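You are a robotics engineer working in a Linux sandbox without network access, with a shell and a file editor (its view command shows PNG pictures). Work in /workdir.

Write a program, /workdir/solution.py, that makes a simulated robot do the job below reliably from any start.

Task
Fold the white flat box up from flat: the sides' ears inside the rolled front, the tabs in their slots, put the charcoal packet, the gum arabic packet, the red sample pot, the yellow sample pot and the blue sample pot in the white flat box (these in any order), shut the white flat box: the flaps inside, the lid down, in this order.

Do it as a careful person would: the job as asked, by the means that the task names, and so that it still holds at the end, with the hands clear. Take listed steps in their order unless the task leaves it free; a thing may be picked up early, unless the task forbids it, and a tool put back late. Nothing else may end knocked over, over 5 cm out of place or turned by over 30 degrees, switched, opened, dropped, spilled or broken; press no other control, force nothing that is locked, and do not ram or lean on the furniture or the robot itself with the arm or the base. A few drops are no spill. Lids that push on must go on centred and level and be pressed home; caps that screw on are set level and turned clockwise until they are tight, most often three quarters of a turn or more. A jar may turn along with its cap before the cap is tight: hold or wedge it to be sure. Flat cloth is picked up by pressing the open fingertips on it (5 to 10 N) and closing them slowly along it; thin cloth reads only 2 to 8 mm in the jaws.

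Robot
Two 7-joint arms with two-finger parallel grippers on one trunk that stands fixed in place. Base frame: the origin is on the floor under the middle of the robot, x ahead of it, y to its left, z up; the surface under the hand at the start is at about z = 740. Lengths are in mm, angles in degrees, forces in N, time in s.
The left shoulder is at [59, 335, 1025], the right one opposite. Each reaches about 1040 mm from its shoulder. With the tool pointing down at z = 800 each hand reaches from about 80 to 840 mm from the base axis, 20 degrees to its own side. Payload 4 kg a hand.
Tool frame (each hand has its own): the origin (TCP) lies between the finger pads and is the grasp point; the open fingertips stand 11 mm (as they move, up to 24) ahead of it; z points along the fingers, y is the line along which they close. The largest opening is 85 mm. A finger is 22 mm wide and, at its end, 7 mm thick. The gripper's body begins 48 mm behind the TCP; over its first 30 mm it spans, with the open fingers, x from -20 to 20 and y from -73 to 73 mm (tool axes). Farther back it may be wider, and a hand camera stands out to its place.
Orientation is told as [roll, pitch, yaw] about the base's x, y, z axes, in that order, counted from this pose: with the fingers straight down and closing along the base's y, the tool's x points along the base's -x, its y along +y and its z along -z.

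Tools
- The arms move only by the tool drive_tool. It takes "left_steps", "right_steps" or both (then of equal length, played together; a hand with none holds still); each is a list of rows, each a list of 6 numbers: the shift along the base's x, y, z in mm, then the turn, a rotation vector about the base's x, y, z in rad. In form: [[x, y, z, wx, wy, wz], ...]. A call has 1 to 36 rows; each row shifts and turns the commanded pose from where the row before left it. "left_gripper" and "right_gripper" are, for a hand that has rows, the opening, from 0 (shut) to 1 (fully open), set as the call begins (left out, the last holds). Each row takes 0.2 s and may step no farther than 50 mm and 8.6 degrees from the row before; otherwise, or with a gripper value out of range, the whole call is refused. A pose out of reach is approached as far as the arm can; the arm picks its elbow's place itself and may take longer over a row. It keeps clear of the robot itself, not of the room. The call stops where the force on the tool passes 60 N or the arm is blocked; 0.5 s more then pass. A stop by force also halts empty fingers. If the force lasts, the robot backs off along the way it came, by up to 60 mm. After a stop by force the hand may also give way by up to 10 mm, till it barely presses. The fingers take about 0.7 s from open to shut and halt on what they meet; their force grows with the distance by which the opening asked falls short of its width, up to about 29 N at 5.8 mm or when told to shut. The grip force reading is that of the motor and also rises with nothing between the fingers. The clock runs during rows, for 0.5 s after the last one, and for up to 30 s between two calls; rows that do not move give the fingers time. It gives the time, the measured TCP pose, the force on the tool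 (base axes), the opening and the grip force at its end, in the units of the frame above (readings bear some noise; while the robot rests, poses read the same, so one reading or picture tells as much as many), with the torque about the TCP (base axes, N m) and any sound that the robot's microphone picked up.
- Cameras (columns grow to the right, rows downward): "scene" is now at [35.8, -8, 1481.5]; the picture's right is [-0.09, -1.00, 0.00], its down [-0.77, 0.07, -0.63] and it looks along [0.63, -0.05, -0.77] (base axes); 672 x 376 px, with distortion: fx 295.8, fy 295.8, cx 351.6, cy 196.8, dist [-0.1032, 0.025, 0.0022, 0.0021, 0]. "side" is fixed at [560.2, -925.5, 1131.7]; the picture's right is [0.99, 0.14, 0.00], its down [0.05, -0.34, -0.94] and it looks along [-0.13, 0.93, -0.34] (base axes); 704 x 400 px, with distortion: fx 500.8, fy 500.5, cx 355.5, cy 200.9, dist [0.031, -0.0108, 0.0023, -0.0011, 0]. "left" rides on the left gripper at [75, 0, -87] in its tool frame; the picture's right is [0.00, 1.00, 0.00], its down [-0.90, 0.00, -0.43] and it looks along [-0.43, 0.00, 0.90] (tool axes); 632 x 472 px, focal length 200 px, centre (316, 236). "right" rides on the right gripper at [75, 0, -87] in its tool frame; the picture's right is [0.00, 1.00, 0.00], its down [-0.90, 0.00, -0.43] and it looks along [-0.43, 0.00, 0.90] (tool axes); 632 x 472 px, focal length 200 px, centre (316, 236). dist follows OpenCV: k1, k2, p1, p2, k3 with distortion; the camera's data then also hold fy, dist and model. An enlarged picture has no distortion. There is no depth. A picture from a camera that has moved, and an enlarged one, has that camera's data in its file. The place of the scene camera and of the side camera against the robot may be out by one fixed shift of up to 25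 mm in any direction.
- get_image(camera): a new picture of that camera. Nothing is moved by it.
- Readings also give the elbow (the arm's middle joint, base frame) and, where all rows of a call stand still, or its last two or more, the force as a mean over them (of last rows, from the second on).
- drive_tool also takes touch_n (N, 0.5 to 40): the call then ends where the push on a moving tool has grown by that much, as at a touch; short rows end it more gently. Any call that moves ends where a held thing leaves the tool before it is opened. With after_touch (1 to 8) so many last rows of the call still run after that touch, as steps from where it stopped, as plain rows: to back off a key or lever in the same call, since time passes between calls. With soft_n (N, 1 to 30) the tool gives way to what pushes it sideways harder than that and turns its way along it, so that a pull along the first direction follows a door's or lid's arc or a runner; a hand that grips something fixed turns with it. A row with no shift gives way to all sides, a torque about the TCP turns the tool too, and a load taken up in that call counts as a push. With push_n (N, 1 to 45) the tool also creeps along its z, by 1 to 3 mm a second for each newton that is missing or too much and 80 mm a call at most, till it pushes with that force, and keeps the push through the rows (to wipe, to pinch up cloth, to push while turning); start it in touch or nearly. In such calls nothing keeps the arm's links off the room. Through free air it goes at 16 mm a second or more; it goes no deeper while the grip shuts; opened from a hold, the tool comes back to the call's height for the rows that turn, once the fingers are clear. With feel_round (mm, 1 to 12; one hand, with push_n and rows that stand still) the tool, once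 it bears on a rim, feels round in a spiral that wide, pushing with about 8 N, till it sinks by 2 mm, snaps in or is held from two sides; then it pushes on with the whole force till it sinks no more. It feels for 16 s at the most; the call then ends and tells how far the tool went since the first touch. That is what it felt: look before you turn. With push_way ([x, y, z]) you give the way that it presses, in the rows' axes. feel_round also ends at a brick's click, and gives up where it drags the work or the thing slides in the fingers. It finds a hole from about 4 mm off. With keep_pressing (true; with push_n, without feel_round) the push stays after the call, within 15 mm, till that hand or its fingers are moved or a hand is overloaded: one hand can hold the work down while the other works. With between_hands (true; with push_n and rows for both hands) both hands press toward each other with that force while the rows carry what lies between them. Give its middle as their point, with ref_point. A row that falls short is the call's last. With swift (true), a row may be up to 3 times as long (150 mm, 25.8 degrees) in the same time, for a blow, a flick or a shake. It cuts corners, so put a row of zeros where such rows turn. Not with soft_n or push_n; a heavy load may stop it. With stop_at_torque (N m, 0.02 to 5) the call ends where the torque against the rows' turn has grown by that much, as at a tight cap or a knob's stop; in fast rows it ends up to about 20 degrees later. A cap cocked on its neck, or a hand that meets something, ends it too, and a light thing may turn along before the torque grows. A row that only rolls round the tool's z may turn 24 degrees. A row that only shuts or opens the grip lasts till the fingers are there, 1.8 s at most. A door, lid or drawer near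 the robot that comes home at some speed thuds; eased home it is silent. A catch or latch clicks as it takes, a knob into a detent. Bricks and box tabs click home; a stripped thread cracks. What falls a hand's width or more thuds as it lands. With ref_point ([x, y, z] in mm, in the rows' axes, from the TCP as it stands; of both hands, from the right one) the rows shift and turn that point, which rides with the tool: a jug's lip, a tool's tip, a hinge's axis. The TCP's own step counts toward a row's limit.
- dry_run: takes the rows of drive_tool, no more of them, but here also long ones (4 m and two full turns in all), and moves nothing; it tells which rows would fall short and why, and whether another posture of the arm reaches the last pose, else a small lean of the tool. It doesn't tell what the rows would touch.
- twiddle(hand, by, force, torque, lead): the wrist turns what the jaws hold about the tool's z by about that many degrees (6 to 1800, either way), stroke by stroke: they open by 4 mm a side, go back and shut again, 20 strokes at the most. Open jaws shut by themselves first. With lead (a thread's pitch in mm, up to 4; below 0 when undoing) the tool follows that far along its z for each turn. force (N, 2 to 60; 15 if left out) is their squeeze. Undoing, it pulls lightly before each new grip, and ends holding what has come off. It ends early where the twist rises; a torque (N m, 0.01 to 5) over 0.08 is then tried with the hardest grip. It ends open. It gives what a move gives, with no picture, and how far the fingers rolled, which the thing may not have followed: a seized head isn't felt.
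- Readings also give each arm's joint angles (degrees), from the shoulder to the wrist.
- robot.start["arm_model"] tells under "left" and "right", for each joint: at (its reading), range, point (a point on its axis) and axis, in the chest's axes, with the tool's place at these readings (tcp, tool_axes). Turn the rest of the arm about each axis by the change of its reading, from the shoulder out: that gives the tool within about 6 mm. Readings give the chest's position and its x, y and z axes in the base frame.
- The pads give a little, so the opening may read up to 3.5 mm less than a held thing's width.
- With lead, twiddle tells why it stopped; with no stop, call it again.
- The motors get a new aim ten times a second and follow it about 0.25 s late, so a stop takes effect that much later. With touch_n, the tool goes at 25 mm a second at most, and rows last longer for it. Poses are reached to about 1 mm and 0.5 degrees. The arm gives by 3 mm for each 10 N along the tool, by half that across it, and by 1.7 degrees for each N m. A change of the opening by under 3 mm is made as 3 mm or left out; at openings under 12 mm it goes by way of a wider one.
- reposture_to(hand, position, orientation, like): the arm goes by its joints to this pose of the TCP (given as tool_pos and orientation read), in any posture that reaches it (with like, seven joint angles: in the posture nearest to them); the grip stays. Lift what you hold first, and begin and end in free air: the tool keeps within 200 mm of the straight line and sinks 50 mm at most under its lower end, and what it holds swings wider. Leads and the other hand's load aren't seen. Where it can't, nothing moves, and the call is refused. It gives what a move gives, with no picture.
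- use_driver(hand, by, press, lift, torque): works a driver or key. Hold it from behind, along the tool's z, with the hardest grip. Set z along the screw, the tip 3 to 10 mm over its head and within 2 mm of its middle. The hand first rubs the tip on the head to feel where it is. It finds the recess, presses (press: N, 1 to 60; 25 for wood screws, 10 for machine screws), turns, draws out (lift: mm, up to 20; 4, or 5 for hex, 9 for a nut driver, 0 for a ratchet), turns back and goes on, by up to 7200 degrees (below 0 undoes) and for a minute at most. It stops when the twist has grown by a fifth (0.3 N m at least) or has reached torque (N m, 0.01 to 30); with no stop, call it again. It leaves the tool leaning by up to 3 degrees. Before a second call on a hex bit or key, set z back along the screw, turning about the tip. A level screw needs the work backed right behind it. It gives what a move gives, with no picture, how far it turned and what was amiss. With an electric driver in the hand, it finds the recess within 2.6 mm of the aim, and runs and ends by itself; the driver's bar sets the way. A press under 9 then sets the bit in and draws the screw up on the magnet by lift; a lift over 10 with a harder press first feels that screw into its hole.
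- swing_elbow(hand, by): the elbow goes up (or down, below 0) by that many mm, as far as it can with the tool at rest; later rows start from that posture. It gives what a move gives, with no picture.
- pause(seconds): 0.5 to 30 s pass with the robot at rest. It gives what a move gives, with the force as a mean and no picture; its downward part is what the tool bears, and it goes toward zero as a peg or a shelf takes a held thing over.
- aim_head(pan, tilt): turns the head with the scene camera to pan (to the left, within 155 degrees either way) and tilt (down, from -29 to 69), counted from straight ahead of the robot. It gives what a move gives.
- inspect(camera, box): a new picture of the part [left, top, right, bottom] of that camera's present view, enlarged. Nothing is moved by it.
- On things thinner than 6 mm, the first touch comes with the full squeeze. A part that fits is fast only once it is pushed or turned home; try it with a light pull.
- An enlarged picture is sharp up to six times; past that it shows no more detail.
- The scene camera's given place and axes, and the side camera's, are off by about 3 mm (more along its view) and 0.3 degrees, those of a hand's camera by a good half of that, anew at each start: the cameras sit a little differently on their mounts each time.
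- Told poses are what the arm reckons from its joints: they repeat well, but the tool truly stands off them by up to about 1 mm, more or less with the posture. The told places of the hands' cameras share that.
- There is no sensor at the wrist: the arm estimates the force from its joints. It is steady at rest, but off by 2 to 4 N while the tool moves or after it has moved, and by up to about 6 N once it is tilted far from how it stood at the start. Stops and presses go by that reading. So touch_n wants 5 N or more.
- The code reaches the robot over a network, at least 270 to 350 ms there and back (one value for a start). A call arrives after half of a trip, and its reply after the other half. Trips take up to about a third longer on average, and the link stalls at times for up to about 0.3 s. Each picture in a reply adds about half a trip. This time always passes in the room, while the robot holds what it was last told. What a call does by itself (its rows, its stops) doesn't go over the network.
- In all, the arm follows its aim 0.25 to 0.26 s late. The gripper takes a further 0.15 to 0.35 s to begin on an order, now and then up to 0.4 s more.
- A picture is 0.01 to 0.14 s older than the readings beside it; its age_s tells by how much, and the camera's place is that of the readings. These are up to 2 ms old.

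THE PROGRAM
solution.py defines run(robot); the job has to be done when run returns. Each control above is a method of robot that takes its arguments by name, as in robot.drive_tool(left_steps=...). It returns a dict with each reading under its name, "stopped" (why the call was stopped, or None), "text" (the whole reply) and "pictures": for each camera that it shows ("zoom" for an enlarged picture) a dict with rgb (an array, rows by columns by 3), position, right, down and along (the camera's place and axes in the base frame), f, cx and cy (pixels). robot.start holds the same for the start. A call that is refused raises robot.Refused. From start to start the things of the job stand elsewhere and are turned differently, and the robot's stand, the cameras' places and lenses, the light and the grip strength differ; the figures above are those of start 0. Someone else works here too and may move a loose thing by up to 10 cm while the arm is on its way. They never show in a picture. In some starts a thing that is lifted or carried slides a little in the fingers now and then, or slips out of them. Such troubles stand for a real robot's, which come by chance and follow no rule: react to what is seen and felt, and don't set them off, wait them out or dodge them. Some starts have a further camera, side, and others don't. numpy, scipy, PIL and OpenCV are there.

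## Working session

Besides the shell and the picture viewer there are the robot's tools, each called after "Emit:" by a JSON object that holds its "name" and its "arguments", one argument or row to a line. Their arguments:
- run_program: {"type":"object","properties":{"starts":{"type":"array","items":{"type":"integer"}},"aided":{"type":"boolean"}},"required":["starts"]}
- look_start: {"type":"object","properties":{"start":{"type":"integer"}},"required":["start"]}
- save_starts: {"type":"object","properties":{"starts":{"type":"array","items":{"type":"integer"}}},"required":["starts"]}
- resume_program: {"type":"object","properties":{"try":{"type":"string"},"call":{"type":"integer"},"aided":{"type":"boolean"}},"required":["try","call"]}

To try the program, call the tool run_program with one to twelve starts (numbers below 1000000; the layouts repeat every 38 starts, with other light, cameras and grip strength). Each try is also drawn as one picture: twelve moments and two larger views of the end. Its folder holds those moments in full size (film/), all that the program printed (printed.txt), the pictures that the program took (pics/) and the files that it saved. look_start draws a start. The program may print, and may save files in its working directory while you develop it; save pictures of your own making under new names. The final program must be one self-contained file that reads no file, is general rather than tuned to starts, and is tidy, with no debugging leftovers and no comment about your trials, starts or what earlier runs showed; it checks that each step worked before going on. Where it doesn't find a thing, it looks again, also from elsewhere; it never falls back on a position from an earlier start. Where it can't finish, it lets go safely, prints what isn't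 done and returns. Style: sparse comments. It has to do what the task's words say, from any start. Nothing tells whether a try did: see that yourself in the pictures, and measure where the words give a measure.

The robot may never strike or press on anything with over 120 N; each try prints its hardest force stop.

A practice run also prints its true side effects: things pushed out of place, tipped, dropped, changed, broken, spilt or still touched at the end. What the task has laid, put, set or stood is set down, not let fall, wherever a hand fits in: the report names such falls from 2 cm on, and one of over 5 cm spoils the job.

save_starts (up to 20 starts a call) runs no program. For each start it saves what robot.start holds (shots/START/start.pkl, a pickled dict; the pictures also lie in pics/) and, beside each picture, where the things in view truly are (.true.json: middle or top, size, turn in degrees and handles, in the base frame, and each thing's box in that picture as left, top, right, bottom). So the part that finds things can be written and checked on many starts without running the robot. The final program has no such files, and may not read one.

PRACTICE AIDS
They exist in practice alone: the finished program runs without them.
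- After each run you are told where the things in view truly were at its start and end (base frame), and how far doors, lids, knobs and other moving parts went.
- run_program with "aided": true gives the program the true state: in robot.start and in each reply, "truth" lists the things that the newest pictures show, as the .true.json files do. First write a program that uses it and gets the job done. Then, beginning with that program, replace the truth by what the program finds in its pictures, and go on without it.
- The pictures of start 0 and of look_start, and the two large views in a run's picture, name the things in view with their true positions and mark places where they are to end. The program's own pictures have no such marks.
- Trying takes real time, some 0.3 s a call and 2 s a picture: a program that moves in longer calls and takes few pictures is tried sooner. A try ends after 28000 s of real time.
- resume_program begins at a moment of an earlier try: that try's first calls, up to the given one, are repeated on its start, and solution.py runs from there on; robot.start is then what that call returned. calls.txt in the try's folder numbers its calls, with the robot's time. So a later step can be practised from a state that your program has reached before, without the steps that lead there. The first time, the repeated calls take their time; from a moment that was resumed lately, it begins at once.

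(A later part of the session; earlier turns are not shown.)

```bash
cd /workdir; cat dev/e21.py; echo ------------; cat dev/e23.py
```

```text
def u(a): return V(-cosd(a),sind(a))
def lidpt(be,la,s,off=0):
    return V(-76.5,1.4)+51*u(be)+s*u(be+la)+off*u(be+la+90)
def fifth(b):
    F=Frame(*b.box())
    b.go(left=F.at(0,-100,130,HL),right=F.at(130,-230,110,rz(90)),lg=0,rg=60/85)
    hold(b,'left',F,0,-175,HL)
    brace(b,'left',F.B@V(5,0,0))
    fold(b,'right',F,(84.5,-222),(1,0),43.5,90,w=60,to=98,r=32)
    F=Frame(*b.box())
    brace(b,'left',F.B@V(-10,0,0))
    fold(b,'right',F,(-84.5,-222),(-1,0),43.5,90,w=60,to=98,r=32)
    F=Frame(*b.box())
    b.go(right=[F.at(-100,-300,110,rz(120)),F.at(25,-330,110,rz(180))])
    brace(b,'left',F.B@V(5,-5,0))
    fold(b,'right',F,(25,-270.6),(0,-1),42.4,180,w=60,to=132,r=32,press=16)
    unhold(b,'left',80); b.angles('wings')
def move(b,h,P,yaw0,width,zgrip,ztable,F,x,y,yaw1):
    G=Frame((P[0],P[1],740),0); w=width+22
    b.go(**{h:G.at(0,0,110,rz(yaw0),width),h[0]+'g':w/85},step=45)
    b.go(**{h:G.at(0,0,ztable+zgrip,rz(yaw0),width)})
    b.go(**{h:b.pose[h],h[0]+'g':0},wait=3); b.say('grip',[h])
    b.go(**{h:G.at(0,0,110,rz(yaw0),width)},wait=2); b.say('lifted',[h])
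    b.go(**{h:[F.at(x,y,110,rz(yaw1),width),F.at(x,y,20+zgrip,rz(yaw1),width),F.at(x,y,3+zgrip,rz(yaw1),width)]},step=35,wait=1); b.say('down',[h])
    b.go(**{h:b.pose[h],h[0]+'g':(width+5)/85},wait=2)
    b.go(**{h:F.at(x,y,110,rz(yaw1),width)})
def sixth(b):
    T=b.take(b.r.get_image(camera='scene'))['truth']; F=Frame(*b.box())
    b.go(left=F.at(0,230,130,rz(180)),step=45)
    T=b.take(b.r.get_image(camera='scene'))['truth']
    pots=sorted([t['centre'] for t in T if t['name']=='sample pot'])
    print(pots)
    near=lambda a,ref:(a-ref+90)%180-90+ref
    t=b.T['gum arabic packet']; move(b,'right',t['centre'],near(t['yaw'],130),40,7,8,F,44,-32,90)
    t=b.T['charcoal packet']; move(b,'right',t['centre'],near(t['yaw'],150),34,6,8,F,-25,26,180)
    b.go(right=F.at(20,-270,110,rz(180),40),rg=40/85,step=45)
    for P,(x,y,z) in zip(pots,((-55,-28,17),(-6,-28,17),(55,25.5,21))):
        move(b,'left',P,180,41,z,8,F,x,y,180)
    zoom(b,'side',F.p(0,0,30),130)
def run(robot):
    b=Bot(robot)
    rest(b)
    fifth(b); sixth(b)
    F=Frame(*b.box())
    M=rx(-15)@rz(270)
    b.go(left=F.at(0,110,100,rz(180),25),lg=0); spin(b,'left',88)
    b.go(left=[F.at(0,75,75,M),F.at(0,75,58,M)],right=[F.at(20,-270,60,rz(180),40),F.at(20,-270,20,rz(180),40)])
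    b.go(left=loaded('left',F.at(0,75,54.6,M),22),step=5,wait=1); b.say('left on',['left'])
    b.go(right=F.at(20,-270.6,18,rz(180),0),rg=0,wait=2); b.say('pinch')
    def grip(be,la,tilt,w=0):
        q=lidpt(be,la,143.1)+17*u(90+tilt)
        return F.at(20,q[0],q[1],rx(-tilt)@rz(180),w)
    b.go(right=[grip(8,4,5),grip(20,8,12),grip(34,11,22),grip(47,13,32)],step=14); b.say('lift',['right'])
    p,R=b.pose['right']
    b.go(right=[(p,R),(p,R),(p,R),(p-R[:,2]*30+UP*10,R)],rg=1); b.angles('released')
    b.go(right=[F.at(0,-330,200,rx(20)@rz(-130)),F.at(0,-300,50,rx(50)@rz(-90))],rg=0)
    rest(b)
------------
def u(a): return V(-cosd(a),sind(a))
def lidpt(be,la,s,off=0):
    return V(-76.5,1.4)+51*u(be)+s*u(be+la)+off*u(be+la+90)
def run(robot):
    b=Bot(robot)
    rest(b); F=Frame(*b.box())
    b.go(left=F.at(0,-100,130,HL),right=[F.at(60,-280,110,rz(140)),F.at(150,-222,110,rz(90))],lg=0,rg=60/85)
    hold(b,'left',F,-10,-170,HL,25)
    fold(b,'right',F,(84.5,-222),(1,0),43.5,90,w=60,to=132,r=32,press=16,skip=True)
    unhold(b,'left',80)
    F=Frame(*b.box())
    M=rx(-15)@rz(270)
    b.go(left=F.at(0,110,100,rz(180),25),right=[F.at(60,-280,110,rz(140)),F.at(20,-270,90,rz(180),40)],lg=0,rg=40/85); spin(b,'left',88)
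    b.go(left=[F.at(0,75,75,M),F.at(0,75,58,M)],right=[F.at(20,-270,60,rz(180),40),F.at(20,-270,20,rz(180),40)])
    b.go(left=loaded('left',F.at(0,75,54.6,M),26),step=5,wait=1); b.say('left on',['left'])
    b.go(right=F.at(20,-270.6,18,rz(180),0),rg=0,wait=2)
    def grip(be,la,tilt,w=0):
        q=lidpt(be,la,143.1)+17*u(90+tilt)
        return F.at(20,q[0],q[1],rx(-tilt)@rz(180),w)
    b.go(right=[grip(8,4,5),grip(20,8,12),grip(34,11,22),grip(47,13,32)],step=14)
    p,R=b.pose['right']
    b.go(right=[(p,R),(p,R),(p,R),(p-R[:,2]*30+UP*10,R)],rg=1); b.angles('released')
    b.go(right=[F.at(0,-330,200,rx(20)@rz(-130)),F.at(0,-300,50,rx(50)@rz(-90))],rg=0)
    def push(be,la,l,s=120,x=0):
        q=lidpt(be,la,s,-1.4-11*abs(cosd(be+la+l-90)))
        return F.at(x,q[0],q[1],rx(l)@rz(-90))
    b.go(right=[F.at(0,-290,15,rx(50)@rz(-90)),F.at(0,-255,15,rx(50)@rz(-90)),push(25,0,50,130),push(42,3,50,130),push(60,6,45,125),push(78,12,40),push(88,22,40,110),push(90,33,40,105)],step=16); b.say('33')
    def L(be,la,tilt,x1,s=105):
        q=lidpt(be,la,s,-1.4-11*abs(cosd(be+la-90+40)))
        Mt=rx(40)@ry(-tilt)@rz(-90); side=np.sign((Mt@R0)[0,1])
        return F.at(x1,q[0],q[1],Mt,85,side)
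    b.go(right=[L(90,33,0,0),L(90,33,0,-10),L(90,33,0,-48),L(90,33,19,-48)],rg=1,step=10); b.say('L')
    b.go(right=L(90,33,19,1),step=6); b.say('in')
    zoom(b,'side',F.p(0,0,70),160)
    b.go(right=[L(90,44,19,1),L(90,56,19,1)],step=5); b.say('56')
    b.go(right=[L(90,56,19,-15),L(90,56,0,-15),L(90,56,0,20)],step=8); b.say('let go')
    for la in (66,74,80):
        b.go(right=L(90,la,0,20,95),step=8); b.say('%d'%la)
    b.go(left=[F.at(0,80,75,M),F.at(0,200,120,M)])
    for la in (88,96):
        b.go(right=L(90,la,0,20,95),step=5); b.say('%d'%la,['right'])
    p,R=b.pose['right']
    b.go(right=(p+UP*100,R),step=10)
    b.go(right=F.at(0,-200,200,rx(20)@rz(-90)))
    rest(b)
    robot.pause(seconds=30); rest(b)
    zoom(b,'side',F.p(0,0,50),160); b.angles()
```

```bash
cd /workdir; cat dev/u.py; echo -----; cat dev/lay.py; echo -----; cat dev/mock.py; echo ----; cat dev/mont.py; cat dev/mk.sh
```

```text
import json,numpy as np,cv2
from PIL import Image
def load(p):
    p=p.replace('.png','')
    c=json.load(open(p+'.json'))
    for k in ('position','right','down','along','dist'):
        if k in c: c[k]=np.array(c[k],float)
    c['rgb']=np.array(Image.open(p+'.png').convert('RGB'))
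    return c
def project(c,P):
    d=np.asarray(P,float)-c['position']
    z=d@c['along']; x=d@c['right']/z; y=d@c['down']/z
    if c.get('dist') is not None:
        k1,k2,p1,p2,k3=c['dist'][:5]; r=x*x+y*y; g=1+k1*r+k2*r*r+k3*r**3
        x,y=x*g+2*p1*x*y+p2*(r+2*x*x), y*g+p1*(r+2*y*y)+2*p2*x*y
    return np.stack([c['cx']+c['f']*x,c['cy']+c.get('fy',c['f'])*y],-1)
def rect(c,o,yaw,z,xr,yr,s):
    X,Y=np.meshgrid(np.arange(xr[1],xr[0],-1/s),np.arange(yr[1],yr[0],-1/s),indexing='ij')
    a=np.radians(yaw)
    P=np.stack([o[0]+X*np.cos(a)-Y*np.sin(a),o[1]+X*np.sin(a)+Y*np.cos(a),np.full_like(X,z)],-1)
    uv=(project(c,P)-0.5).astype(np.float32)
    return cv2.remap(c['rgb'],uv[...,0],uv[...,1],cv2.INTER_CUBIC)
-----
import json,glob,numpy as np,cv2
def things(n):
    T={}
    for f in sorted(glob.glob(f'/workdir/shots/{n}/pics/*.true.json')):
        for t in json.load(open(f))['things']:
            k=t['name'].replace('white flat box ','')
            if k=='sample pot': k+=str(t['centre'])
            T[k]=t
    P=[t for k,t in T.items() if k.startswith('sample')]
    if 'jar board' not in T: T['jar board']=dict(centre=np.mean([t['centre'] for t in P],0).tolist(),size=[100,240,8],yaw=P[0]['yaw'])
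    if 'goods board' not in T: T['goods board']=dict(centre=np.mean([T[k]['centre'] for k in ('charcoal packet','gum arabic packet')],0).tolist(),size=[120,240,8],yaw=T['charcoal packet']['yaw'])
    return T
def R2(a): a=np.radians(a); return np.array([[np.cos(a),-np.sin(a)],[np.sin(a),np.cos(a)]])
HALF=[(0,183),(31,183),(33,186),(64,186),(66,183),(84,183),(86,135),(90,131),(129,131),(139,111),(140,73),(140,-73),(139,-111),(129,-131),(86,-133),(94,-138),(105,-146),(116,-158),(124,-170),(128,-181),(128,-248),(85,-264),(80,-271),(69,-313),(0,-313)]
OUT=np.array(HALF+[(-x,y) for x,y in HALF[::-1]],float)
def board(t): return np.array(t['centre'][:2])+np.array([(1,1),(1,-1),(-1,-1),(-1,1)])*np.array(t['size'][:2])/2@R2(t['yaw']).T
def dense(P,k=8): return np.concatenate([P+(np.roll(P,-1,0)-P)*i/k for i in range(k)])
def clear(x,y,a,B):
    P=dense(OUT,3)@R2(a).T+(x,y)
    return min(-cv2.pointPolygonTest(B.astype(np.float32),tuple(map(float,p)),True) for p in P)
W={'left':[(150,28,315),(125,100,340),(0,290,300),(70,190,330),(0,-25,290)],'right':[(138,-222,315),(125,-90,340),(0,-50,290),(44,-32,340),(-25,26,340)]}
def reach(x,y,a):
    out=[]
    for h,s in (('left',(59,335,1025)),('right',(59,-335,1025))):
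        P=np.array(W[h],float); Q=np.c_[P[:,:2]@R2(a).T+(x,y),P[:,2]+740]
        out.append(np.linalg.norm(Q-s,axis=1).max())
    return out
if __name__=='__main__':
  for n in range(38):
    T=things(n); b=T['white flat box']; x,y=b['centre'][:2]; a=b['yaw']%360-180
    B=[board(T[k]) for k in ('jar board','goods board')]
    loc=lambda t:'(%4.0f %4.0f %4.0f)'%(*((np.array(t['centre'][:2])-(x,y))@R2(a)),(t['yaw']-a+90)%180-90)
    best=None
    for dx in range(-130,31,10):
        for dy in range(-80,81,10):
            for da in range(-30,31,5):
                c=np.hypot(dx,dy)+2*abs(da)+3*max(0,abs(a+da)-20)
                if best and c>=best[0]: continue
                if max(reach(x+dx,y+dy,a+da))>700: continue
                if min(clear(x+dx,y+dy,a+da,q) for q in B)<8: continue
                best=(c,dx,dy,da)
    print('%2d box %3.0f %4.0f %3.0f'%(n,x,y,a),'jar',loc(T['jar board']),'goods',loc(T['goods board']),'gaps %3.0f %3.0f'%tuple(clear(x,y,a,q) for q in B),'reach %3.0f %3.0f'%tuple(reach(x,y,a)),best and best[1:])
-----
import sys,pickle,json,glob,numpy as np,importlib.util
from scipy.spatial.transform import Rotation as Rot
R0=np.diag([-1.,1,-1])
class Mock:
    class Refused(Exception): pass
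    def __init__(s,n):
        s.start=pickle.load(open(f'/workdir/shots/{n}/start.pkl','rb'))
        s.truth=[t for f in glob.glob(f'/workdir/shots/{n}/pics/*.true.json') for t in json.load(open(f))['things']]
        s.start['truth']=s.truth; s.st={k:v for k,v in s.start.items()}; s.st['stopped']=None; s.st['text']=''
    def out(s): return dict(s.st)
    def drive_tool(s,**k):
        n=0
        for h in ('left','right'):
            rows=k.get(h+'_steps')
            if not rows: continue
            n=len(rows); assert n<=36
            p=np.array(s.st[h+'_tool_pos'],float); R=Rot.from_euler('xyz',s.st[h+'_orientation'],degrees=True)
            for r in rows:
                assert np.linalg.norm(r[:3])<=50.01
                p=p+r[:3]; R=Rot.from_rotvec(r[3:])*R
            s.st[h+'_tool_pos']=p.tolist(); s.st[h+'_orientation']=R.as_euler('xyz',degrees=True).tolist()
            if h+'_gripper' in k: assert 0<=k[h+'_gripper']<=1; s.st[h+'_grip_width']=round(85*k[h+'_gripper'],1)
            s.st[h+'_contact_force']=(-np.array(k['push_way'])*k['push_n']).tolist() if 'push_n' in k else [0,0,0]
        s.st['clock']=round(s.st['clock']+.2*n+.9,1)
        return s.out()
    def reposture_to(s,hand,position,orientation,like=None):
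        s.st[hand+'_tool_pos']=list(position); s.st[hand+'_orientation']=list(orientation); return s.out()
    def pause(s,**k): return s.out()
    def aim_head(s,**k): return s.out()
    def get_image(s,**k): return s.out()
    def inspect(s,**k): return s.out()
spec=importlib.util.spec_from_file_location('sol','/workdir/solution.py'); m=importlib.util.module_from_spec(spec); spec.loader.exec_module(m)
m.run(Mock(int(sys.argv[1])))
----
import sys,glob
from PIL import Image, ImageDraw
def mont(files,cols=2,w=672,out='/workdir/t.png'):
    ims=[Image.open(f).convert('RGB') for f in files]
    ims=[i.resize((w,int(i.height*w/i.width)),Image.LANCZOS) for i in ims]
    h=max(i.height for i in ims); rows=(len(ims)+cols-1)//cols
    M=Image.new('RGB',(w*min(cols,len(ims)),h*rows))
    for k,(i,f) in enumerate(zip(ims,files)):
        ImageDraw.Draw(i).text((3,3),f.split('/')[-1],fill=(255,255,0)); M.paste(i,((k%cols)*w,(k//cols)*h))
    M.save(out)
if __name__=='__main__':
    run=sys.argv[1]; cols=int(sys.argv[2]) if len(sys.argv)>2 else 2; w=int(sys.argv[3]) if len(sys.argv)>3 else 600
    d=sorted(glob.glob('/workdir/runs/*'))[-1] if run=='last' else sorted(glob.glob(f'/workdir/runs/{run}*'))[-1]
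    fs=[f for f in sorted(glob.glob(d+'/pics/*.png')) if '/000_' not in f]
    if len(sys.argv)>4: fs=eval('fs['+sys.argv[4]+']') if ':' in sys.argv[4] else [fs[int(i)] for i in sys.argv[4].split(',')]
    print(d,len(fs)); mont(fs,cols,w)
#!/bin/bash
cd /workdir
(cat dev/lib.py dev/$1; echo "
_run=run
def run(robot):
    try: _run(robot)
    except SystemExit: print('ABORTED')") > solution.py
```

```bash
cd /workdir; python3 dev/lay.py; for r in 033 034 040 043; do echo == $r; cat runs/${r}_start36/printed.txt | cut -c1-260 | head -90; done
```

```text
 0 box 619   -5  -1 jar (  25  296  -81) goods ( -26 -391  -87) gaps  45  12 reach 778 726 (-80, 20, 0)
 1 box 621   90 -12 jar ( -58  322  -60) goods (  71 -391  -70) gaps  57  14 reach 757 737 (-60, 10, 0)
 2 box 531  -18  -3 jar ( -39  324   66) goods ( -34 -394  -82) gaps  44   6 reach 707 634 (0, 0, 5)
 3 box 593   87  26 jar ( 140  296   78) goods (-200 -345   65) gaps  72  25 reach 676 807 (-30, -10, -30)
 4 box 617   33  -2 jar ( -12  328  -83) goods ( -26 -434  -51) gaps  84   3 reach 762 735 (-60, 20, 0)
 5 box 583   -3  -5 jar (  -5  292  -80) goods (   9 -407   86) gaps  44  28 reach 750 683 (-50, 20, 0)
 6 box 597   -2   4 jar (  45  302   79) goods (  17 -450  -54) gaps  59  20 reach 748 717 (-40, 30, 0)
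 7 box 601   23   6 jar (  82  353  -90) goods (  31 -429  -75) gaps 117  42 reach 739 734 (-50, 0, 0)
 8 box 644   93   9 jar (  88  301   85) goods ( -92 -395   74) gaps  67  26 reach 754 809 (-100, 0, -10)
 9 box 634  139  -6 jar ( -67  296  -88) goods ( -18 -387   87) gaps  60  12 reach 751 785 (-90, 10, -5)
10 box 491   -9 -25 jar (-117  323  -31) goods ( 170 -361  -53) gaps  51  39 reach 695 556 (0, 0, 5)
11 box 543   93  -5 jar (  12  291  -84) goods (  56 -383  -79) gaps  47   6 reach 676 686 (0, 0, 5)
12 box 547   -9  -5 jar ( -38  295   79) goods (  10 -407  -81) gaps  37  23 reach 720 648 (-20, 10, 0)
13 box 623   -9  -1 jar ( -36  352   31) goods (  57 -462   40) gaps  41  18 reach 783 728 (-80, 30, 0)
14 box 636   26 -14 jar (-130  343  -12) goods (  96 -424  -31) gaps  39  20 reach 796 721 (-90, 40, 0)
15 box 550  -16   1 jar (   9  311   89) goods (  -6 -385   87) gaps  74   9 reach 717 662 (-20, 10, 0)
16 box 644   84   0 jar (  46  323  -49) goods ( -22 -380  -89) gaps  23   5 reach 769 784 (-90, 10, -5)
17 box 595  141   8 jar (  99  287  -85) goods ( -60 -380   82) gaps  44   5 reach 697 786 (-50, 10, -20)
18 box 546  148 -16 jar ( -39  348  -14) goods ( 190 -415  -58) gaps  35  90 reach 671 699 (0, 0, 0)
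19 box 646  153 -26 jar (-107  258  -65) goods ( 198 -418  -62) gaps  28  93 reach 768 779 (-90, -20, 5)
20 box 600   70  27 jar ( 107  306   58) goods (-235 -308   72) gaps  66  26 reach 685 812 (-80, 10, -15)
21 box 522   98   1 jar (  24  295   86) goods ( -49 -453  -47) gaps  56  15 reach 647 685 (0, 0, 0)
22 box 533   33 -30 jar (-159  267  -52) goods ( 221 -390   67) gaps  63  40 reach 712 618 (-10, 0, 10)
23 box 610   30  21 jar (  92  356   15) goods (-182 -404  -72) gaps  42  16 reach 718 788 (-50, 0, -15)
24 box 591   29   6 jar (  55  313   82) goods ( -56 -382  -88) gaps  74   6 reach 728 727 (-40, 0, 0)
25 box 558  -58 -26 jar (-148  314   73) goods ( 175 -364  -56) gaps  45  41 reach 779 592 (-70, 30, 5)
26 box 659   89  11 jar (  70  317   81) goods ( -98 -374   73) gaps  80   7 reach 766 824 (-110, 10, -15)
27 box 650  121   4 jar ( -26  320   86) goods (  -3 -448   69) gaps  77  42 reach 760 815 (-90, -30, -10)
28 box 657  121 -13 jar ( -57  342  -69) goods (  49 -383  -80) gaps  89   6 reach 783 780 (-100, 10, 0)
29 box 602  -37  29 jar ( 189  265   69) goods (-207 -310   49) gaps  64  28 reach 716 791 (-50, 30, -15)
30 box 666  120  -4 jar ( -56  342  -68) goods ( -15 -381  -90) gaps  87   8 reach 784 810 (-110, 20, -10)
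31 box 594  141  18 jar ( 124  330   70) goods (-104 -377   75) gaps 102  11 reach 681 807 (-60, 0, -25)
32 box 626  -20  19 jar (  84  322   88) goods (-127 -435  -87) gaps  87  57 reach 754 785 (-80, -40, 0)
33 box 613   -9  -8 jar ( -24  318  -79) goods (  34 -459   62) gaps  71  37 reach 783 703 (-80, 30, 0)
34 box 634   31 -25 jar (-126  304  -62) goods (  98 -371  -74) gaps  77   4 reach 800 693 (-90, 40, 5)
35 box 619  -34  33 jar ( 198  313  -80) goods (-216 -378  -90) gaps  60  27 reach 721 820 (-80, 0, -15)
36 box 551   45  -4 jar (  -7  295  -89) goods (  72 -453  -21) gaps  58   9 reach 700 674 (0, 0, 0)
37 box 499  102  -5 jar ( -12  307  -89) goods (  54 -408  -83) gaps  70  32 reach 632 653 (0, 0, 0)
== 033
state (550 44 741) -5 0 top=99 inner=57 front=90 Ffe=92 Nfe=92 Nside=92 Fside=92 Nbe=-33
  j (50 55 49 86 -45 60 15) (3 54 -28 96 -17 21 84) elb (289 70 1264) (399 -320 1274)
[ 1.14859857 76.48579538 30.13907887] [ 1.14880571 59.48582128 30.10940901]
r18 w26 z17 t 157.6 l: e(1 1 -1) F(2 3 6) w27.6 |  (550 44 741) -5 0 top=99 inner=52 front=90 Ffe=91 Nfe=91 Nside=92 Fside=92 Nbe=-33
r10 w26 z10 t 159.4 l: e(-0 1 -1) F(2 4 7) w27.6 |  (550 44 741) -5 0 top=99 inner=57 front=90 Ffe=91 Nfe=91 Nside=92 Fside=92 Nbe=-33
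r8 w20 z9 t 161.6 l: e(0 -0 -0) F(1 5 10) w24.8 |  (550 44 741) -5 0 top=96 inner=63 front=89 Ffe=90 Nfe=90 Nside=91 Fside=91 Nbe=-33
r8 w14 z9 t 164.1 l: e(-0 -1 0) F(1 3 10) w19.6 |  (550 44 741) -5 0 top=81 inner=85 front=89 Ffe=90 Nfe=90 Nside=89 Fside=89 Nbe=-33
r8 w0 z10 t 165.8 l: e(0 2 0) F(-2 7 10) w9.2 |  (550 43 741) -5 0 top=72 inner=108 front=90 Ffe=90 Nfe=90 Nside=88 Fside=88 Nbe=-33
ng with: 36
right_moment: [-0.51, 0.33, 0.26]
right_grip_width: 0.0
right_finger_force: 29.8
right_joint angles: [2.7, 54.1, -27.4, 95.7, -17.1, 21.3, 83.5]
right_elbow: [399.1, -320.0, 1274.0]
left joints allow a turn about the tool's z of: [240.0, -200.0]
chest position: [-1.0, 0.1, 1024.8]
chest axes: [[1.0, 0.0, 0.0009], [0.0, 1.0, -0.0001], [-0.0009, 0.0001, 1.0]]
head pan, tilt: [-7.3, 53.4]
   ! heard: click, click
state (550 43 741) -5 0 top=81 inner=98 front=90 Ffe=90 Nfe=90 Nside=89 Fside=89 Nbe=-33
  j (51 49 51 83 -40 67 11) (3 54 -27 96 -17 21 84) elb (270 85 1295) (399 -320 1274)
== 034
state (550 43 741) -5 0 top=81 inner=98 front=90 Nside=89 Fside=89 Nbe=-33 Fbe=-36
  j (51 49 51 83 -40 67 11) (3 54 -27 96 -17 21 84) elb (270 85 1295) (399 -320 1274)
ear t 187.5 r: e(-0 0 -2) F(2 -2 1) w34.0 |  (550 42 742) -5 0 top=82 inner=99 front=90 Nside=89 Fside=89 Fbe=155
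pinch t 188.9 r: e(0 -0 -0) F(4 -1 3) w20.4 |  (550 43 742) -5 0 top=82 inner=99 front=90 Nside=89 Fside=89 Fbe=159
ear t 199.6 r: e(0 -0 -1) F(3 -1 3) w34.0 |  (550 42 742) -5 0 top=82 inner=99 front=90 Nside=89 Fside=89 Nbe=155 Fbe=86
pinch t 201.0 r: e(-0 -1 -1) F(3 1 4) w20.0 |  (550 43 742) -5 0 top=82 inner=99 front=90 Nside=89 Fside=89 Nbe=158 Fbe=86
back ears (550 43 742) -5 0 top=82 inner=99 front=90 Nside=89 Fside=89 Nbe=86 Fbe=86
pry off -1.6 f 2 rad -4.6 t 226.5 r: e(0 0 0) F(2 1 2) w60.1 |  (551 42 742) -5 0 Nside=89 Fside=89 Nbe=86 Fbe=86 Fwing=12
pry off -3.2 f 8 rad -6.3 t 235.6 r: e(0 0 0) F(8 0 3) w60.8 |  (552 42 742) -5 0 Nside=89 Fside=89 Nbe=86 Fbe=86 Fwing=62
   !! hands within -12
fold t 242.1 r: e(5 1 9) F(6 1 16) w61.2 |  (552 42 742) -5 0 Nside=89 Fside=89 Nbe=86 Fbe=86 Fwing=172
   !! hands within -12
   !! hands within 3
pry off -3.7 f 11 rad -1.1 t 256.6 r: e(0 0 0) F(-11 -1 7) w62.0 |  (551 42 742) -4 0 Nside=89 Fside=89 Nbe=86 Fbe=86 Fwing=92 Nwing=40
   !! hands within -12
fold t 263.2 r: e(-2 2 6) F(-2 1 16) w62.4 |  (551 42 742) -4 0 Nside=89 Fside=89 Nbe=86 Fbe=86 Fwing=92 Nwing=172
   !! hands within -15
   !! hands within 5
pry off -0.7 f 13 rad -0.1 t 286.6 r: e(0 0 0) F(1 -14 5) w62.0 |  (546 47 742) -5 0 Nside=89 Nbe=86 Fbe=86 flap=43 Fwing=92 Nwing=92
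   !! hands within -20
ABORTED
== 040
state (550 43 742) -5 0 top=82 Nbe=86 inner=97 front=90 Ffe=90 Nfe=90 Nside=89
  j (50 48 51 82 -39 68 11) (35 37 1 94 -1 49 -129) elb (267 91 1303) (268 -190 1362)
pry off -1.3 f 1 rad -4.8 t 227.2 r: e(0 0 0) F(1 1 4) w60.1 |  (551 43 742) -5 0 Nbe=86 Nside=89 Fwing=13 Fbe=86 Fside=89
pry off -4.0 f 8 rad -6.1 t 236.5 r: e(0 0 0) F(8 -1 6) w60.8 |  (551 43 742) -5 0 Nbe=86 Nside=89 Fwing=65 Fbe=86 Fside=89
fold t 241.9 r: e(2 -1 0) F(7 0 0) w60.3 |  (551 43 742) -5 0 Nbe=86 Nside=89 Fwing=107 Fbe=86 Fside=89
pry off -2.9 f 12 rad -1.3 t 256.2 r: e(0 0 0) F(-12 2 5) w62.0 |  (550 42 742) -4 0 Nbe=86 Nside=89 Nwing=39 Fwing=54 Fbe=86 Fside=89
fold t 261.5 r: e(-3 0 -1) F(-2 -0 4) w60.8 |  (550 42 742) -4 0 Nbe=86 Nside=89 Nwing=99 Fwing=54 Fbe=86 Fside=89
pry off -1.0 f 12 rad -0.0 t 277.1 r: e(0 0 0) F(2 -13 6) w61.6 |  (550 42 742) -4 0 Nbe=86 Nside=89 Nwing=50 Fwing=54 Fbe=86 Fside=89 flap=43
   !! hands within -14
fold t 283.5 r: e(2 -2 4) F(3 -5 10) w60.3 |  (550 42 742) -4 0 Nbe=86 Nside=89 Nwing=50 Fwing=54 Fbe=86 Fside=89 flap=172
   !! hands within -11
   !! hands within 2
wings (549 43 741) -5 0 Nbe=86 Nside=89 Nwing=50 Fwing=54 Fbe=86 Fside=89 flap=91
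[[485.0, 344.0, 763.0], [565.0, 340.0, 763.0], [644.0, 337.0, 763.0]]
grip t 299.8 r: e(-0 -1 0) F(2 1 1) w40.0 |  (549 43 741) -5 0 top=82 inner=97 front=90 Ffe=90 Nfe=90 Fside=89 flap=91
lifted t 301.8 r: e(0 -0 0) F(3 -1 2) w40.0 |  (549 43 741) -5 0 top=82 inner=97 front=90 Ffe=90 Nfe=90 Fside=89 flap=91
down t 306.4 r: e(1 -1 0) F(4 -1 5) w40.0 |  (549 43 741) -5 0 top=82 Nbe=86 inner=97 front=90 Ffe=90 Nside=89 Fbe=86 Fside=89
grip t 316.4 r: e(1 -1 1) F(1 1 4) w33.2 |  (549 43 741) -5 0 top=82 inner=97 front=90 Ffe=90 Nfe=90 Fwing=54 flap=91
lifted t 318.4 r: e(0 -1 0) F(2 -1 1) w33.2 |  (549 43 741) -5 0 top=82 inner=97 front=90 Ffe=90 Nfe=90 Fwing=54 flap=91
down t 322.9 r: e(1 -0 1) F(2 -0 4) w33.2 |  (549 43 741) -5 0 top=82 Nbe=86 inner=97 front=90 Ffe=90 Nfe=90 Nside=89 Fbe=86 Fside=89
grip t 335.1 l: e(0 0 0) F(0 1 1) w40.7 |  (549 45 742) -5 0 Nfe=90 Nwing=50 Fwing=54 Fbe=86 flap=91
lifted t 337.0 l: e(0 -0 1) F(1 1 -1) w40.7 |  (549 45 742) -5 0 Nbe=86 Nwing=50 Fwing=54 Fbe=86 flap=91
down t 340.8 l: e(0 -0 0) F(1 0 0) w40.7 |  (549 45 741) -5 0 top=82 Nbe=86 inner=97 front=90 Nfe=90 Nside=89 Fbe=86 flap=91
grip t 350.4 l: e(2 0 1) F(0 0 2) w40.7 |  (549 45 741) -5 0 top=82 inner=97 front=90 Nwing=50 Fwing=54 flap=91
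lifted t 352.2 l: e(2 -0 -0) F(1 -0 -0) w40.7 |  (549 45 741) -5 0 top=82 Nwing=50 Fwing=54 Fbe=86 flap=91
down t 356.0 l: e(2 0 1) F(0 0 0) w40.7 |  (549 45 741) -5 0 top=82 Nbe=86 inner=97 front=90 Nside=89 Fbe=86 Fside=89 flap=91
grip t 365.5 l: e(1 0 0) F(2 -0 0) w40.7 |  (549 45 741) -5 0 Ffe=90 Nwing=50 Fwing=54 Fbe=86 flap=91
lifted t 367.4 l: e(2 0 1) F(2 -0 -0) w40.7 |  (549 45 741) -5 0 Nbe=86 Nwing=50 Fwing=54 Fbe=86 flap=91
down t 370.6 l: e(2 0 0) F(-0 1 -0) w40.7 |  (549 45 741) -5 0 top=82 inner=97 front=90 Ffe=90 Nfe=90 Fbe=86 Fside=89 flap=91
left on t 383.0 l: e(4 -1 10) F(2 -1 16) w0.0 |  (549 45 741) -5 0 top=82 inner=97 front=90 Ffe=90 Nfe=90 Fwing=54 Fside=89 flap=91
pinch t 385.1 l: e(4 -1 10) F(2 -1 17) w0.0 r: e(1 0 0) F(1 3 2) w2.8 |  (549 45 741) -5 0 top=82 inner=97 front=90 Ffe=90 Nfe=90 Fwing=54 Fside=89 flap=90
lift t 389.1 r: e(0 -1 1) F(-1 -2 0) w2.8 |  (549 45 743) -5 1 top=82 inner=97 front=90 Ffe=90 Nfe=90 Fwing=54 Fside=89 lid=13 flap=62
released (549 45 741) -5 0 top=82 Nbe=86 inner=97 front=90 Ffe=90 Nfe=90 Nside=89 Fbe=86 Fside=89
state (549 45 741) -5 0 top=82 inner=97 front=90 Ffe=90 Nfe=90 Nside=89 Fside=89 lid=-3 flap=75
  j (51 64 75 92 -77 85 -48) (-57 74 -63 99 15 42 91) elb (310 40 1201) (273 -671 1149)
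== 043
state (549 45 741) -5 0 top=82 flap=91 Fside=89 Ffe=90 inner=97 front=90 Fbe=86 Fwing=54
  j (47 55 50 65 -40 76 3) (2 37 -15 91 11 54 -26) elb (303 79 1260) (310 -327 1363)
fold t 389.7 r: e(2 0 4) F(5 1 7) w60.8 |  (549 45 741) -5 0 flap=91 Fside=89 Fbe=86 Fwing=172 Nbe=86 Nside=89 Nwing=50
left on t 403.0 l: e(4 -2 12) F(4 0 19) w0.0 |  (549 45 741) -5 0 top=82 flap=91 Ffe=90 inner=97 front=90 Fwing=92 Nside=89 Nfe=90
released (549 46 741) -5 0 top=82 Fside=89 Ffe=90 inner=97 front=90 Fbe=86 Nbe=86 Nside=89 Nfe=90
33 t 422.6 l: e(4 -1 12) F(2 0 19) w0.0 r: e(-0 -1 1) F(3 -2 4) w0.0 |  (549 46 741) -5 0 top=82 flap=77 Ffe=90 inner=97 front=90 lid=32 Fwing=92 Nwing=50 Nfe=90
L t 426.1 l: e(4 -1 12) F(3 0 19) w0.0 r: e(-1 -1 1) F(2 -2 3) w85.3 |  (549 46 741) -5 0 top=82 flap=77 Ffe=90 inner=97 front=90 lid=32 Nside=89 Nwing=50 Nfe=90
in t 428.7 l: e(4 -1 12) F(3 -0 18) w0.0 r: e(-5 -1 0) F(-3 0 3) w85.3 |  (549 45 741) -4 0 top=82 flap=77 Ffe=90 inner=97 front=90 lid=32 Nside=89 Nwing=91 Nfe=90
56 t 432.5 l: e(4 0 12) F(3 2 18) w0.0 r: e(-3 -3 -0) F(-3 -2 2) w85.5 |  (550 45 744) -4 2 top=82 flap=77 Ffe=90 inner=97 front=90 lid=54 Nside=89 Nwing=96 Nfe=90
let go t 435.3 l: e(6 1 12) F(9 2 16) w0.0 r: e(-9 -1 -1) F(-8 -3 2) w85.5 |  (558 47 742) 0 0 top=82 flap=79 Ffe=90 inner=97 front=90 lid=55 Nside=89 Nwing=87 Nfe=90
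66 t 436.7 l: e(6 0 12) F(7 2 17) w0.0 r: e(-5 1 2) F(-5 0 8) w85.3 |  (563 46 741) 3 0 top=82 flap=94 Ffe=90 inner=97 front=90 lid=65 Nside=89 Nwing=87 Nfe=90
74 t 438.0 l: e(6 0 12) F(8 2 17) w0.0 r: e(-6 1 1) F(-8 -1 8) w85.5 |  (563 46 741) 3 0 top=82 flap=102 Ffe=90 inner=97 front=90 lid=73 Nside=89 Nwing=87 Nfe=90
80 t 439.2 l: e(6 0 12) F(8 2 17) w0.0 r: e(-6 0 1) F(-6 -4 5) w85.5 |  (563 46 741) 3 0 top=82 flap=101 Ffe=90 inner=97 front=90 lid=78 Nside=89 Nwing=87 Nfe=90
88 t 443.0 r: e(-0 -1 2) F(1 -0 5) w85.3 |  (571 45 741) 3 0 top=82 flap=94 inner=97 front=90 lid=86 Nbe=90 Nside=89 Nwing=88 Nfe=90
96 t 444.4 r: e(1 -1 6) F(2 -2 13) w85.5 |  (571 45 741) 3 0 top=82 flap=91 inner=97 front=90 lid=91 Nbe=90 Nside=89 Nwing=88 Nfe=90
state (571 45 741) 3 0 top=82 flap=91 Ffe=90 inner=97 front=90 lid=91 Nbe=90 Nfe=90
  j (38 60 80 89 -69 94 -39) (-24 36 -51 90 11 57 61) elb (354 111 1231) (280 -436 1368)
state (571 45 741) 3 0 top=82 flap=91 Ffe=90 inner=97 front=90 lid=91 Nbe=90 Nfe=90
  j (38 60 80 89 -69 94 -39) (-24 36 -51 90 11 57 61) elb (354 111 1231) (280 -436 1368)
 (571 45 741) 3 0 top=82 flap=91 Ffe=90 inner=97 front=90 lid=91 Nbe=90 Nfe=90
```

View /workdir/start0/pics/000_scene.png

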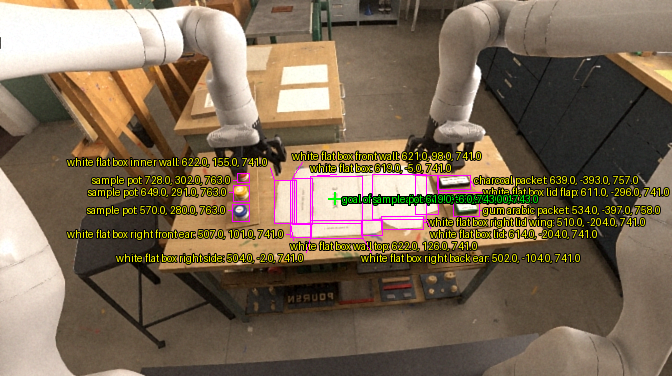

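```bash
cd /workdir; cat runs/032_start36/printed.txt | cut -c1-220; echo; tail -22 runs/032_start15/printed.txt | cut -c1-220; ls runs/043_start36 runs/043_start36/pics; cat dev/e17.py | head -30
```

```text
pry off -3.0 f 11 rad -1.5 t 23.3 l: e(0 0 0) F(-10 3 3) w62.0 |  (553 44 741) -5 0 Nside=38
fold t 30.3 l: e(-9 -2 6) F(-20 2 16) w65.7 |  (556 43 741) -6 0 Nfe=-48 Nbe=-48 Nside=153
pry off -3.6 f 9 rad -0.1 t 45.3 l: e(0 0 0) F(9 2 3) w61.6 |  (554 44 741) -5 0 Nbe=-33 Nside=82 Fside=41
fold t 52.7 l: e(0 0 0) F(7 -2 19) w62.9 |  (554 44 741) -5 0 Nbe=-33 Fbe=-73 Nside=82 Fside=160 Ffe=-73
ear t 63.1 l: e(-0 1 0) F(0 0 -0) w33.6 |  (555 44 741) -5 0 Nbe=-33 Fbe=-36 Nside=82 Fside=82 Ffe=154
pinch t 64.7 l: e(-0 1 1) F(1 1 2) w20.0 |  (555 44 741) -5 0 Nbe=-33 Fbe=-36 Nside=82 Fside=89 Ffe=159
ear t 74.9 l: e(-1 -0 1) F(1 0 0) w33.6 |  (554 45 741) -5 0 Nfe=153 Nbe=-34 Fbe=-36 Nside=82 Fside=83
pinch t 76.3 l: e(-1 0 1) F(-2 0 1) w20.0 |  (554 45 741) -5 0 Nfe=159 Nbe=-34 Fbe=-36 Nside=89 Fside=83
first (554 45 741) -5 0 Nfe=85 Nbe=-33 Fbe=-36 Nside=81 Fside=83
pry off 0.6 f 9 rad 1.2 t 102.5 l: e(0 0 0) F(2 9 5) w49.1 |  (550 44 742) -5 0 inner=16 Nfe=82 top=29 Nside=84 Fside=83 Ffe=87
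fold t 108.3 l: e(1 2 1) F(1 4 2) w48.0 |  (550 44 742) -5 0 inner=14 Nfe=82 top=73 Nbe=-33 Nside=83 Fside=83 Ffe=95
st2 t 122.5 l: e(2 1 4) F(2 3 8) w48.4 |  (549 43 741) -5 0 inner=10 Nfe=82 top=128 Nbe=-33 Nside=82 Fside=83 Ffe=87
released (549 43 741) -5 0 inner=4 Nfe=82 top=65 front=1 Nbe=-33 Fbe=-36 Nside=82 Fside=83
pinch t 130.6 l: e(-0 -1 0) F(1 -2 1) w2.8 |  (550 44 741) -5 0 inner=6 Nfe=82 top=79 Nbe=-33 Nside=82 Fside=83 Ffe=87
lifted t 133.0 l: e(0 -0 -2) F(-0 -3 -6) w2.8 |  (550 44 742) -5 0 inner=4 Nfe=82 top=60 front=40 Nbe=-33 Nside=82 Fside=83 Ffe=87
rest (550 44 741) -5 0 inner=4 Nfe=82 top=65 front=18 Nbe=-33 Nside=82 Fside=83 Ffe=87
45 t 140.3 l: e(0 1 -1) F(1 3 2) w85.3 |  (550 44 741) -5 0 inner=4 Nfe=82 top=65 front=47 Nbe=-33 Nside=82 Fside=83 Ffe=87
88 t 141.9 l: e(1 2 2) F(4 6 5) w85.3 |  (550 44 741) -5 0 inner=3 Nfe=98 top=61 front=89 Nbe=-33 Nside=82 Fside=83 Ffe=96
w42 l48 t 144.3 l: e(1 0 -0) F(4 4 1) w42.0 |  (550 44 741) -5 0 inner=3 Nfe=100 top=58 front=91 Nbe=-33 Nside=82 Fside=83 Ffe=99
w38 l25 t 146.5 l: e(1 1 5) F(2 5 8) w38.8 |  (550 44 741) -5 0 inner=17 Nfe=100 top=63 front=91 Nbe=-33 Nside=84 Fside=84 Ffe=100
   (left tool)
w32 l8 t 150.1 l: e(1 1 3) F(1 3 6) w31.6 |  (550 44 741) -5 0 inner=14 Nfe=95 top=97 front=91 Nbe=-33 Nside=91 Fside=91 Ffe=95
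   (left tool)
w26 l0 t 153.5 l: e(2 2 5) F(-1 3 8) w27.2 |  (550 44 741) -5 0 inner=33 Nfe=93 top=99 front=91 Nbe=-33 Nside=92 Fside=92 Ffe=93
w17 l0 t 154.8 l: e(2 2 5) F(-1 2 9) w18.3 |  (550 44 741) -5 0 inner=57 Nfe=92 top=99 front=90 Nbe=-33 Nside=92 Fside=92 Ffe=92
shut t 156.7 l: e(2 0 5) F(1 1 8) w17.6 |  (550 44 741) -5 0 inner=61 Nfe=90 top=98 front=89 Nbe=-33 Nside=91 Fside=91 Ffe=90
state (550 44 741) -5 0 inner=32 Nfe=85 top=66 front=52 Nbe=-33 Nside=82 Fside=83 Ffe=87
  j (50 50 50 84 -40 66 12) (3 54 -28 96 -17 21 84) elb (272 86 1294) (399 -320 1274)

ear t 77.1 l: e(0 -0 0) F(-0 -1 0) w33.6 |  (548 -15 741) 2 0 Nfe=153 Nbe=-37 Nside=82 Fbe=-35 Fside=82
pinch t 78.5 l: e(0 -1 1) F(-3 -1 0) w19.9 |  (548 -15 741) 2 0 Nfe=159 Nbe=-37 Nside=89 Fbe=-35 Fside=82
first (548 -15 741) 2 0 Nfe=87 Nbe=-37 Nside=85 Fbe=-35 Fside=82
pry off 0.8 f 9 rad 1.1 t 103.8 l: e(0 0 0) F(0 10 4) w49.3 |  (544 -17 742) 2 0 inner=15 top=30 Nfe=85 Ffe=87 Nside=87 Fside=82
fold t 109.8 l: e(-0 4 -0) F(-1 4 2) w48.3 |  (544 -17 742) 2 0 inner=12 top=72 Nfe=85 Ffe=92 Nbe=-37 Nside=86 Fside=82
st2 t 124.2 l: e(1 2 4) F(-1 3 8) w48.3 |  (543 -17 741) 2 0 inner=8 top=125 Nfe=85 Ffe=87 Nbe=-37 Nside=85 Fside=82
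released (543 -17 741) 2 0 inner=2 top=63 front=1 Nfe=85 Nbe=-37 Nside=85 Fbe=-35 Fside=82
pinch t 132.6 l: e(-0 -1 -1) F(-0 -2 1) w2.8 |  (544 -17 741) 2 0 inner=5 top=80 Nfe=85 Ffe=87 Nbe=-37 Nside=85 Fside=82
lifted t 135.2 l: e(-1 0 -4) F(0 -3 -6) w2.8 |  (543 -17 741) 2 0 inner=4 top=63 front=38 Nfe=85 Ffe=87 Nbe=-37 Nside=85 Fside=82
rest (543 -17 741) 2 0 inner=2 top=63 front=16 Nfe=85 Ffe=87 Nbe=-37 Nside=85 Fside=82
45 t 142.3 l: e(-1 1 -1) F(2 2 -4) w85.0 |  (543 -17 741) 2 0 inner=2 top=63 front=46 Nfe=85 Ffe=87 Nbe=-37 Nside=85 Fside=82
88 t 144.0 l: e(-0 2 0) F(-0 4 2) w85.0 |  (544 -17 741) 2 0 inner=1 top=61 front=88 Nfe=93 Ffe=94 Nbe=-37 Nside=84 Fside=82
w42 l48 t 146.3 l: e(-1 1 -1) F(-0 0 -1) w42.3 |  (544 -17 741) 2 0 inner=1 top=60 front=90 Nfe=95 Ffe=97 Nbe=-37 Nside=84 Fside=83
w38 l25 t 148.7 l: e(-0 1 0) F(-1 3 2) w36.8 |  (544 -17 741) 2 0 inner=7 top=80 front=91 Nfe=98 Ffe=98 Nbe=-37 Nside=88 Fside=88
   (left tool)
w32 l8 t 152.1 l: e(-1 0 2) F(-3 3 4) w33.2 |  (544 -17 741) 2 0 inner=12 top=98 front=91 Nfe=92 Ffe=93 Nbe=-37 Nside=90 Fside=91
   !! hands within 5
w26 l0 t 154.6 l: e(0 2 7) F(-6 5 14) w25.2 |  (544 -17 741) 2 0 inner=34 top=99 front=91 Nfe=92 Ffe=92 Nbe=-37 Nside=90 Fside=91
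w17 l0 t 156.4 l: e(1 2 6) F(-5 5 13) w17.1 |  (544 -17 741) 2 0 inner=60 top=97 front=90 Nfe=90 Ffe=91 Nbe=-37 Nside=90 Fside=91
shut t 158.3 l: e(1 -0 1) F(-2 -1 2) w18.5 |  (544 -17 741) 2 0 inner=64 top=96 front=89 Nfe=90 Ffe=90 Nbe=-37 Nside=90 Fside=91
state (544 -17 741) 2 0 inner=33 top=64 front=52 Nfe=87 Ffe=87 Nbe=-37 Nside=85 Fside=82
  j (58 53 56 81 -45 70 1) (-6 55 -31 96 -11 28 91) elb (246 47 1274) (400 -375 1269)
runs/043_start36:
calls.txt
film
film.png
pics
printed.txt
solution.py

runs/043_start36/pics:
216_scene.json
216_scene.png
237_side.json
237_side.png
238_zoom.json
238_zoom.png
250_scene.json
250_scene.png
253_scene.json
253_scene.png
254_zoom.json
254_zoom.png
def run(robot):
    b=Bot(robot)
    rest(b)
    F=Frame(*b.box())
    h='left'; L=54; H=V(0,76.5,0); n=V(0,1,0); force=13
    def at(r,z,lam=5.5,w=85):
        M=lean(n,lam)@rz(180)
        return F.at(*(H+n*r+UP*z),M,w,-1)
    b.go(left=at(L+30,95,10),lg=1,wait=2)
    unhold(b,'right',10); hold(b,'right',F,0,-58,HR)
    b.go(left=[at(L+24,40,8),at(L+14,8)]); b.sync(h); b.say('down',[h])
    way=(-F.B@n).tolist()
    b.go(left=at(L+6,-1.5),step=5)
    b.go(left=at(L-7,-1.5),step=4.5,wait=2,push_n=force,push_way=way); b.say('edge',[h])
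    zoom(b,'side',F.p(0,80,30),130)
    p,R=b.pose[h]
    b.go(**{h:[(p+F.B@(-n*(L-np.sqrt(L*L-k*k))+UP*(k+2)),R) for k in np.arange(0,L*.6,2.2)]},push_n=force,push_way=way); b.say('lift',[h])
    zoom(b,'side',F.p(0,80,30),130)
    p,R=b.pose[h]
    b.go(**{h:(p+F.B@n*26,R)},step=12); b.sync(h); b.angles('rest')
    b.go(left=[at(L+8,3,15),at(L-6,3,15)]+[at(L*cosd(a)-8,L*sind(a)-6,l) for a,l in ((15,15),(25,17),(35,20),(45,25))],step=10); b.say('45',[h])
    arc=lambda a,r,l,w=85:at(r*cosd(a)+1.4*sind(a)-3*sind(a),1.4+r*sind(a)-1.4*cosd(a),l,w)
    b.go(left=[arc(60,43,32)],step=10); b.say('60',[h])
    b.go(left=[arc(75,40,40)],step=10); b.say('75',[h])
    b.go(left=[arc(90,38,45)],step=10); b.say('90',[h])
    zoom(b,'side',F.p(0,80,30),130)
    for w,l,r in ((55,40,37),(45,25,33),(35,10,29),(20,0,25),(12,0,23)):
        b.go(left=arc(90,r,l,w),lg=w/85,step=6,turn=4,wait=1); b.say('w%d'%w,[h])
        if w in (45,20): zoom(b,'side',F.p(0,80,30),130)
    r=b.go(left=b.pose[h],lg=0,wait=4); b.say('shut',[h])
```

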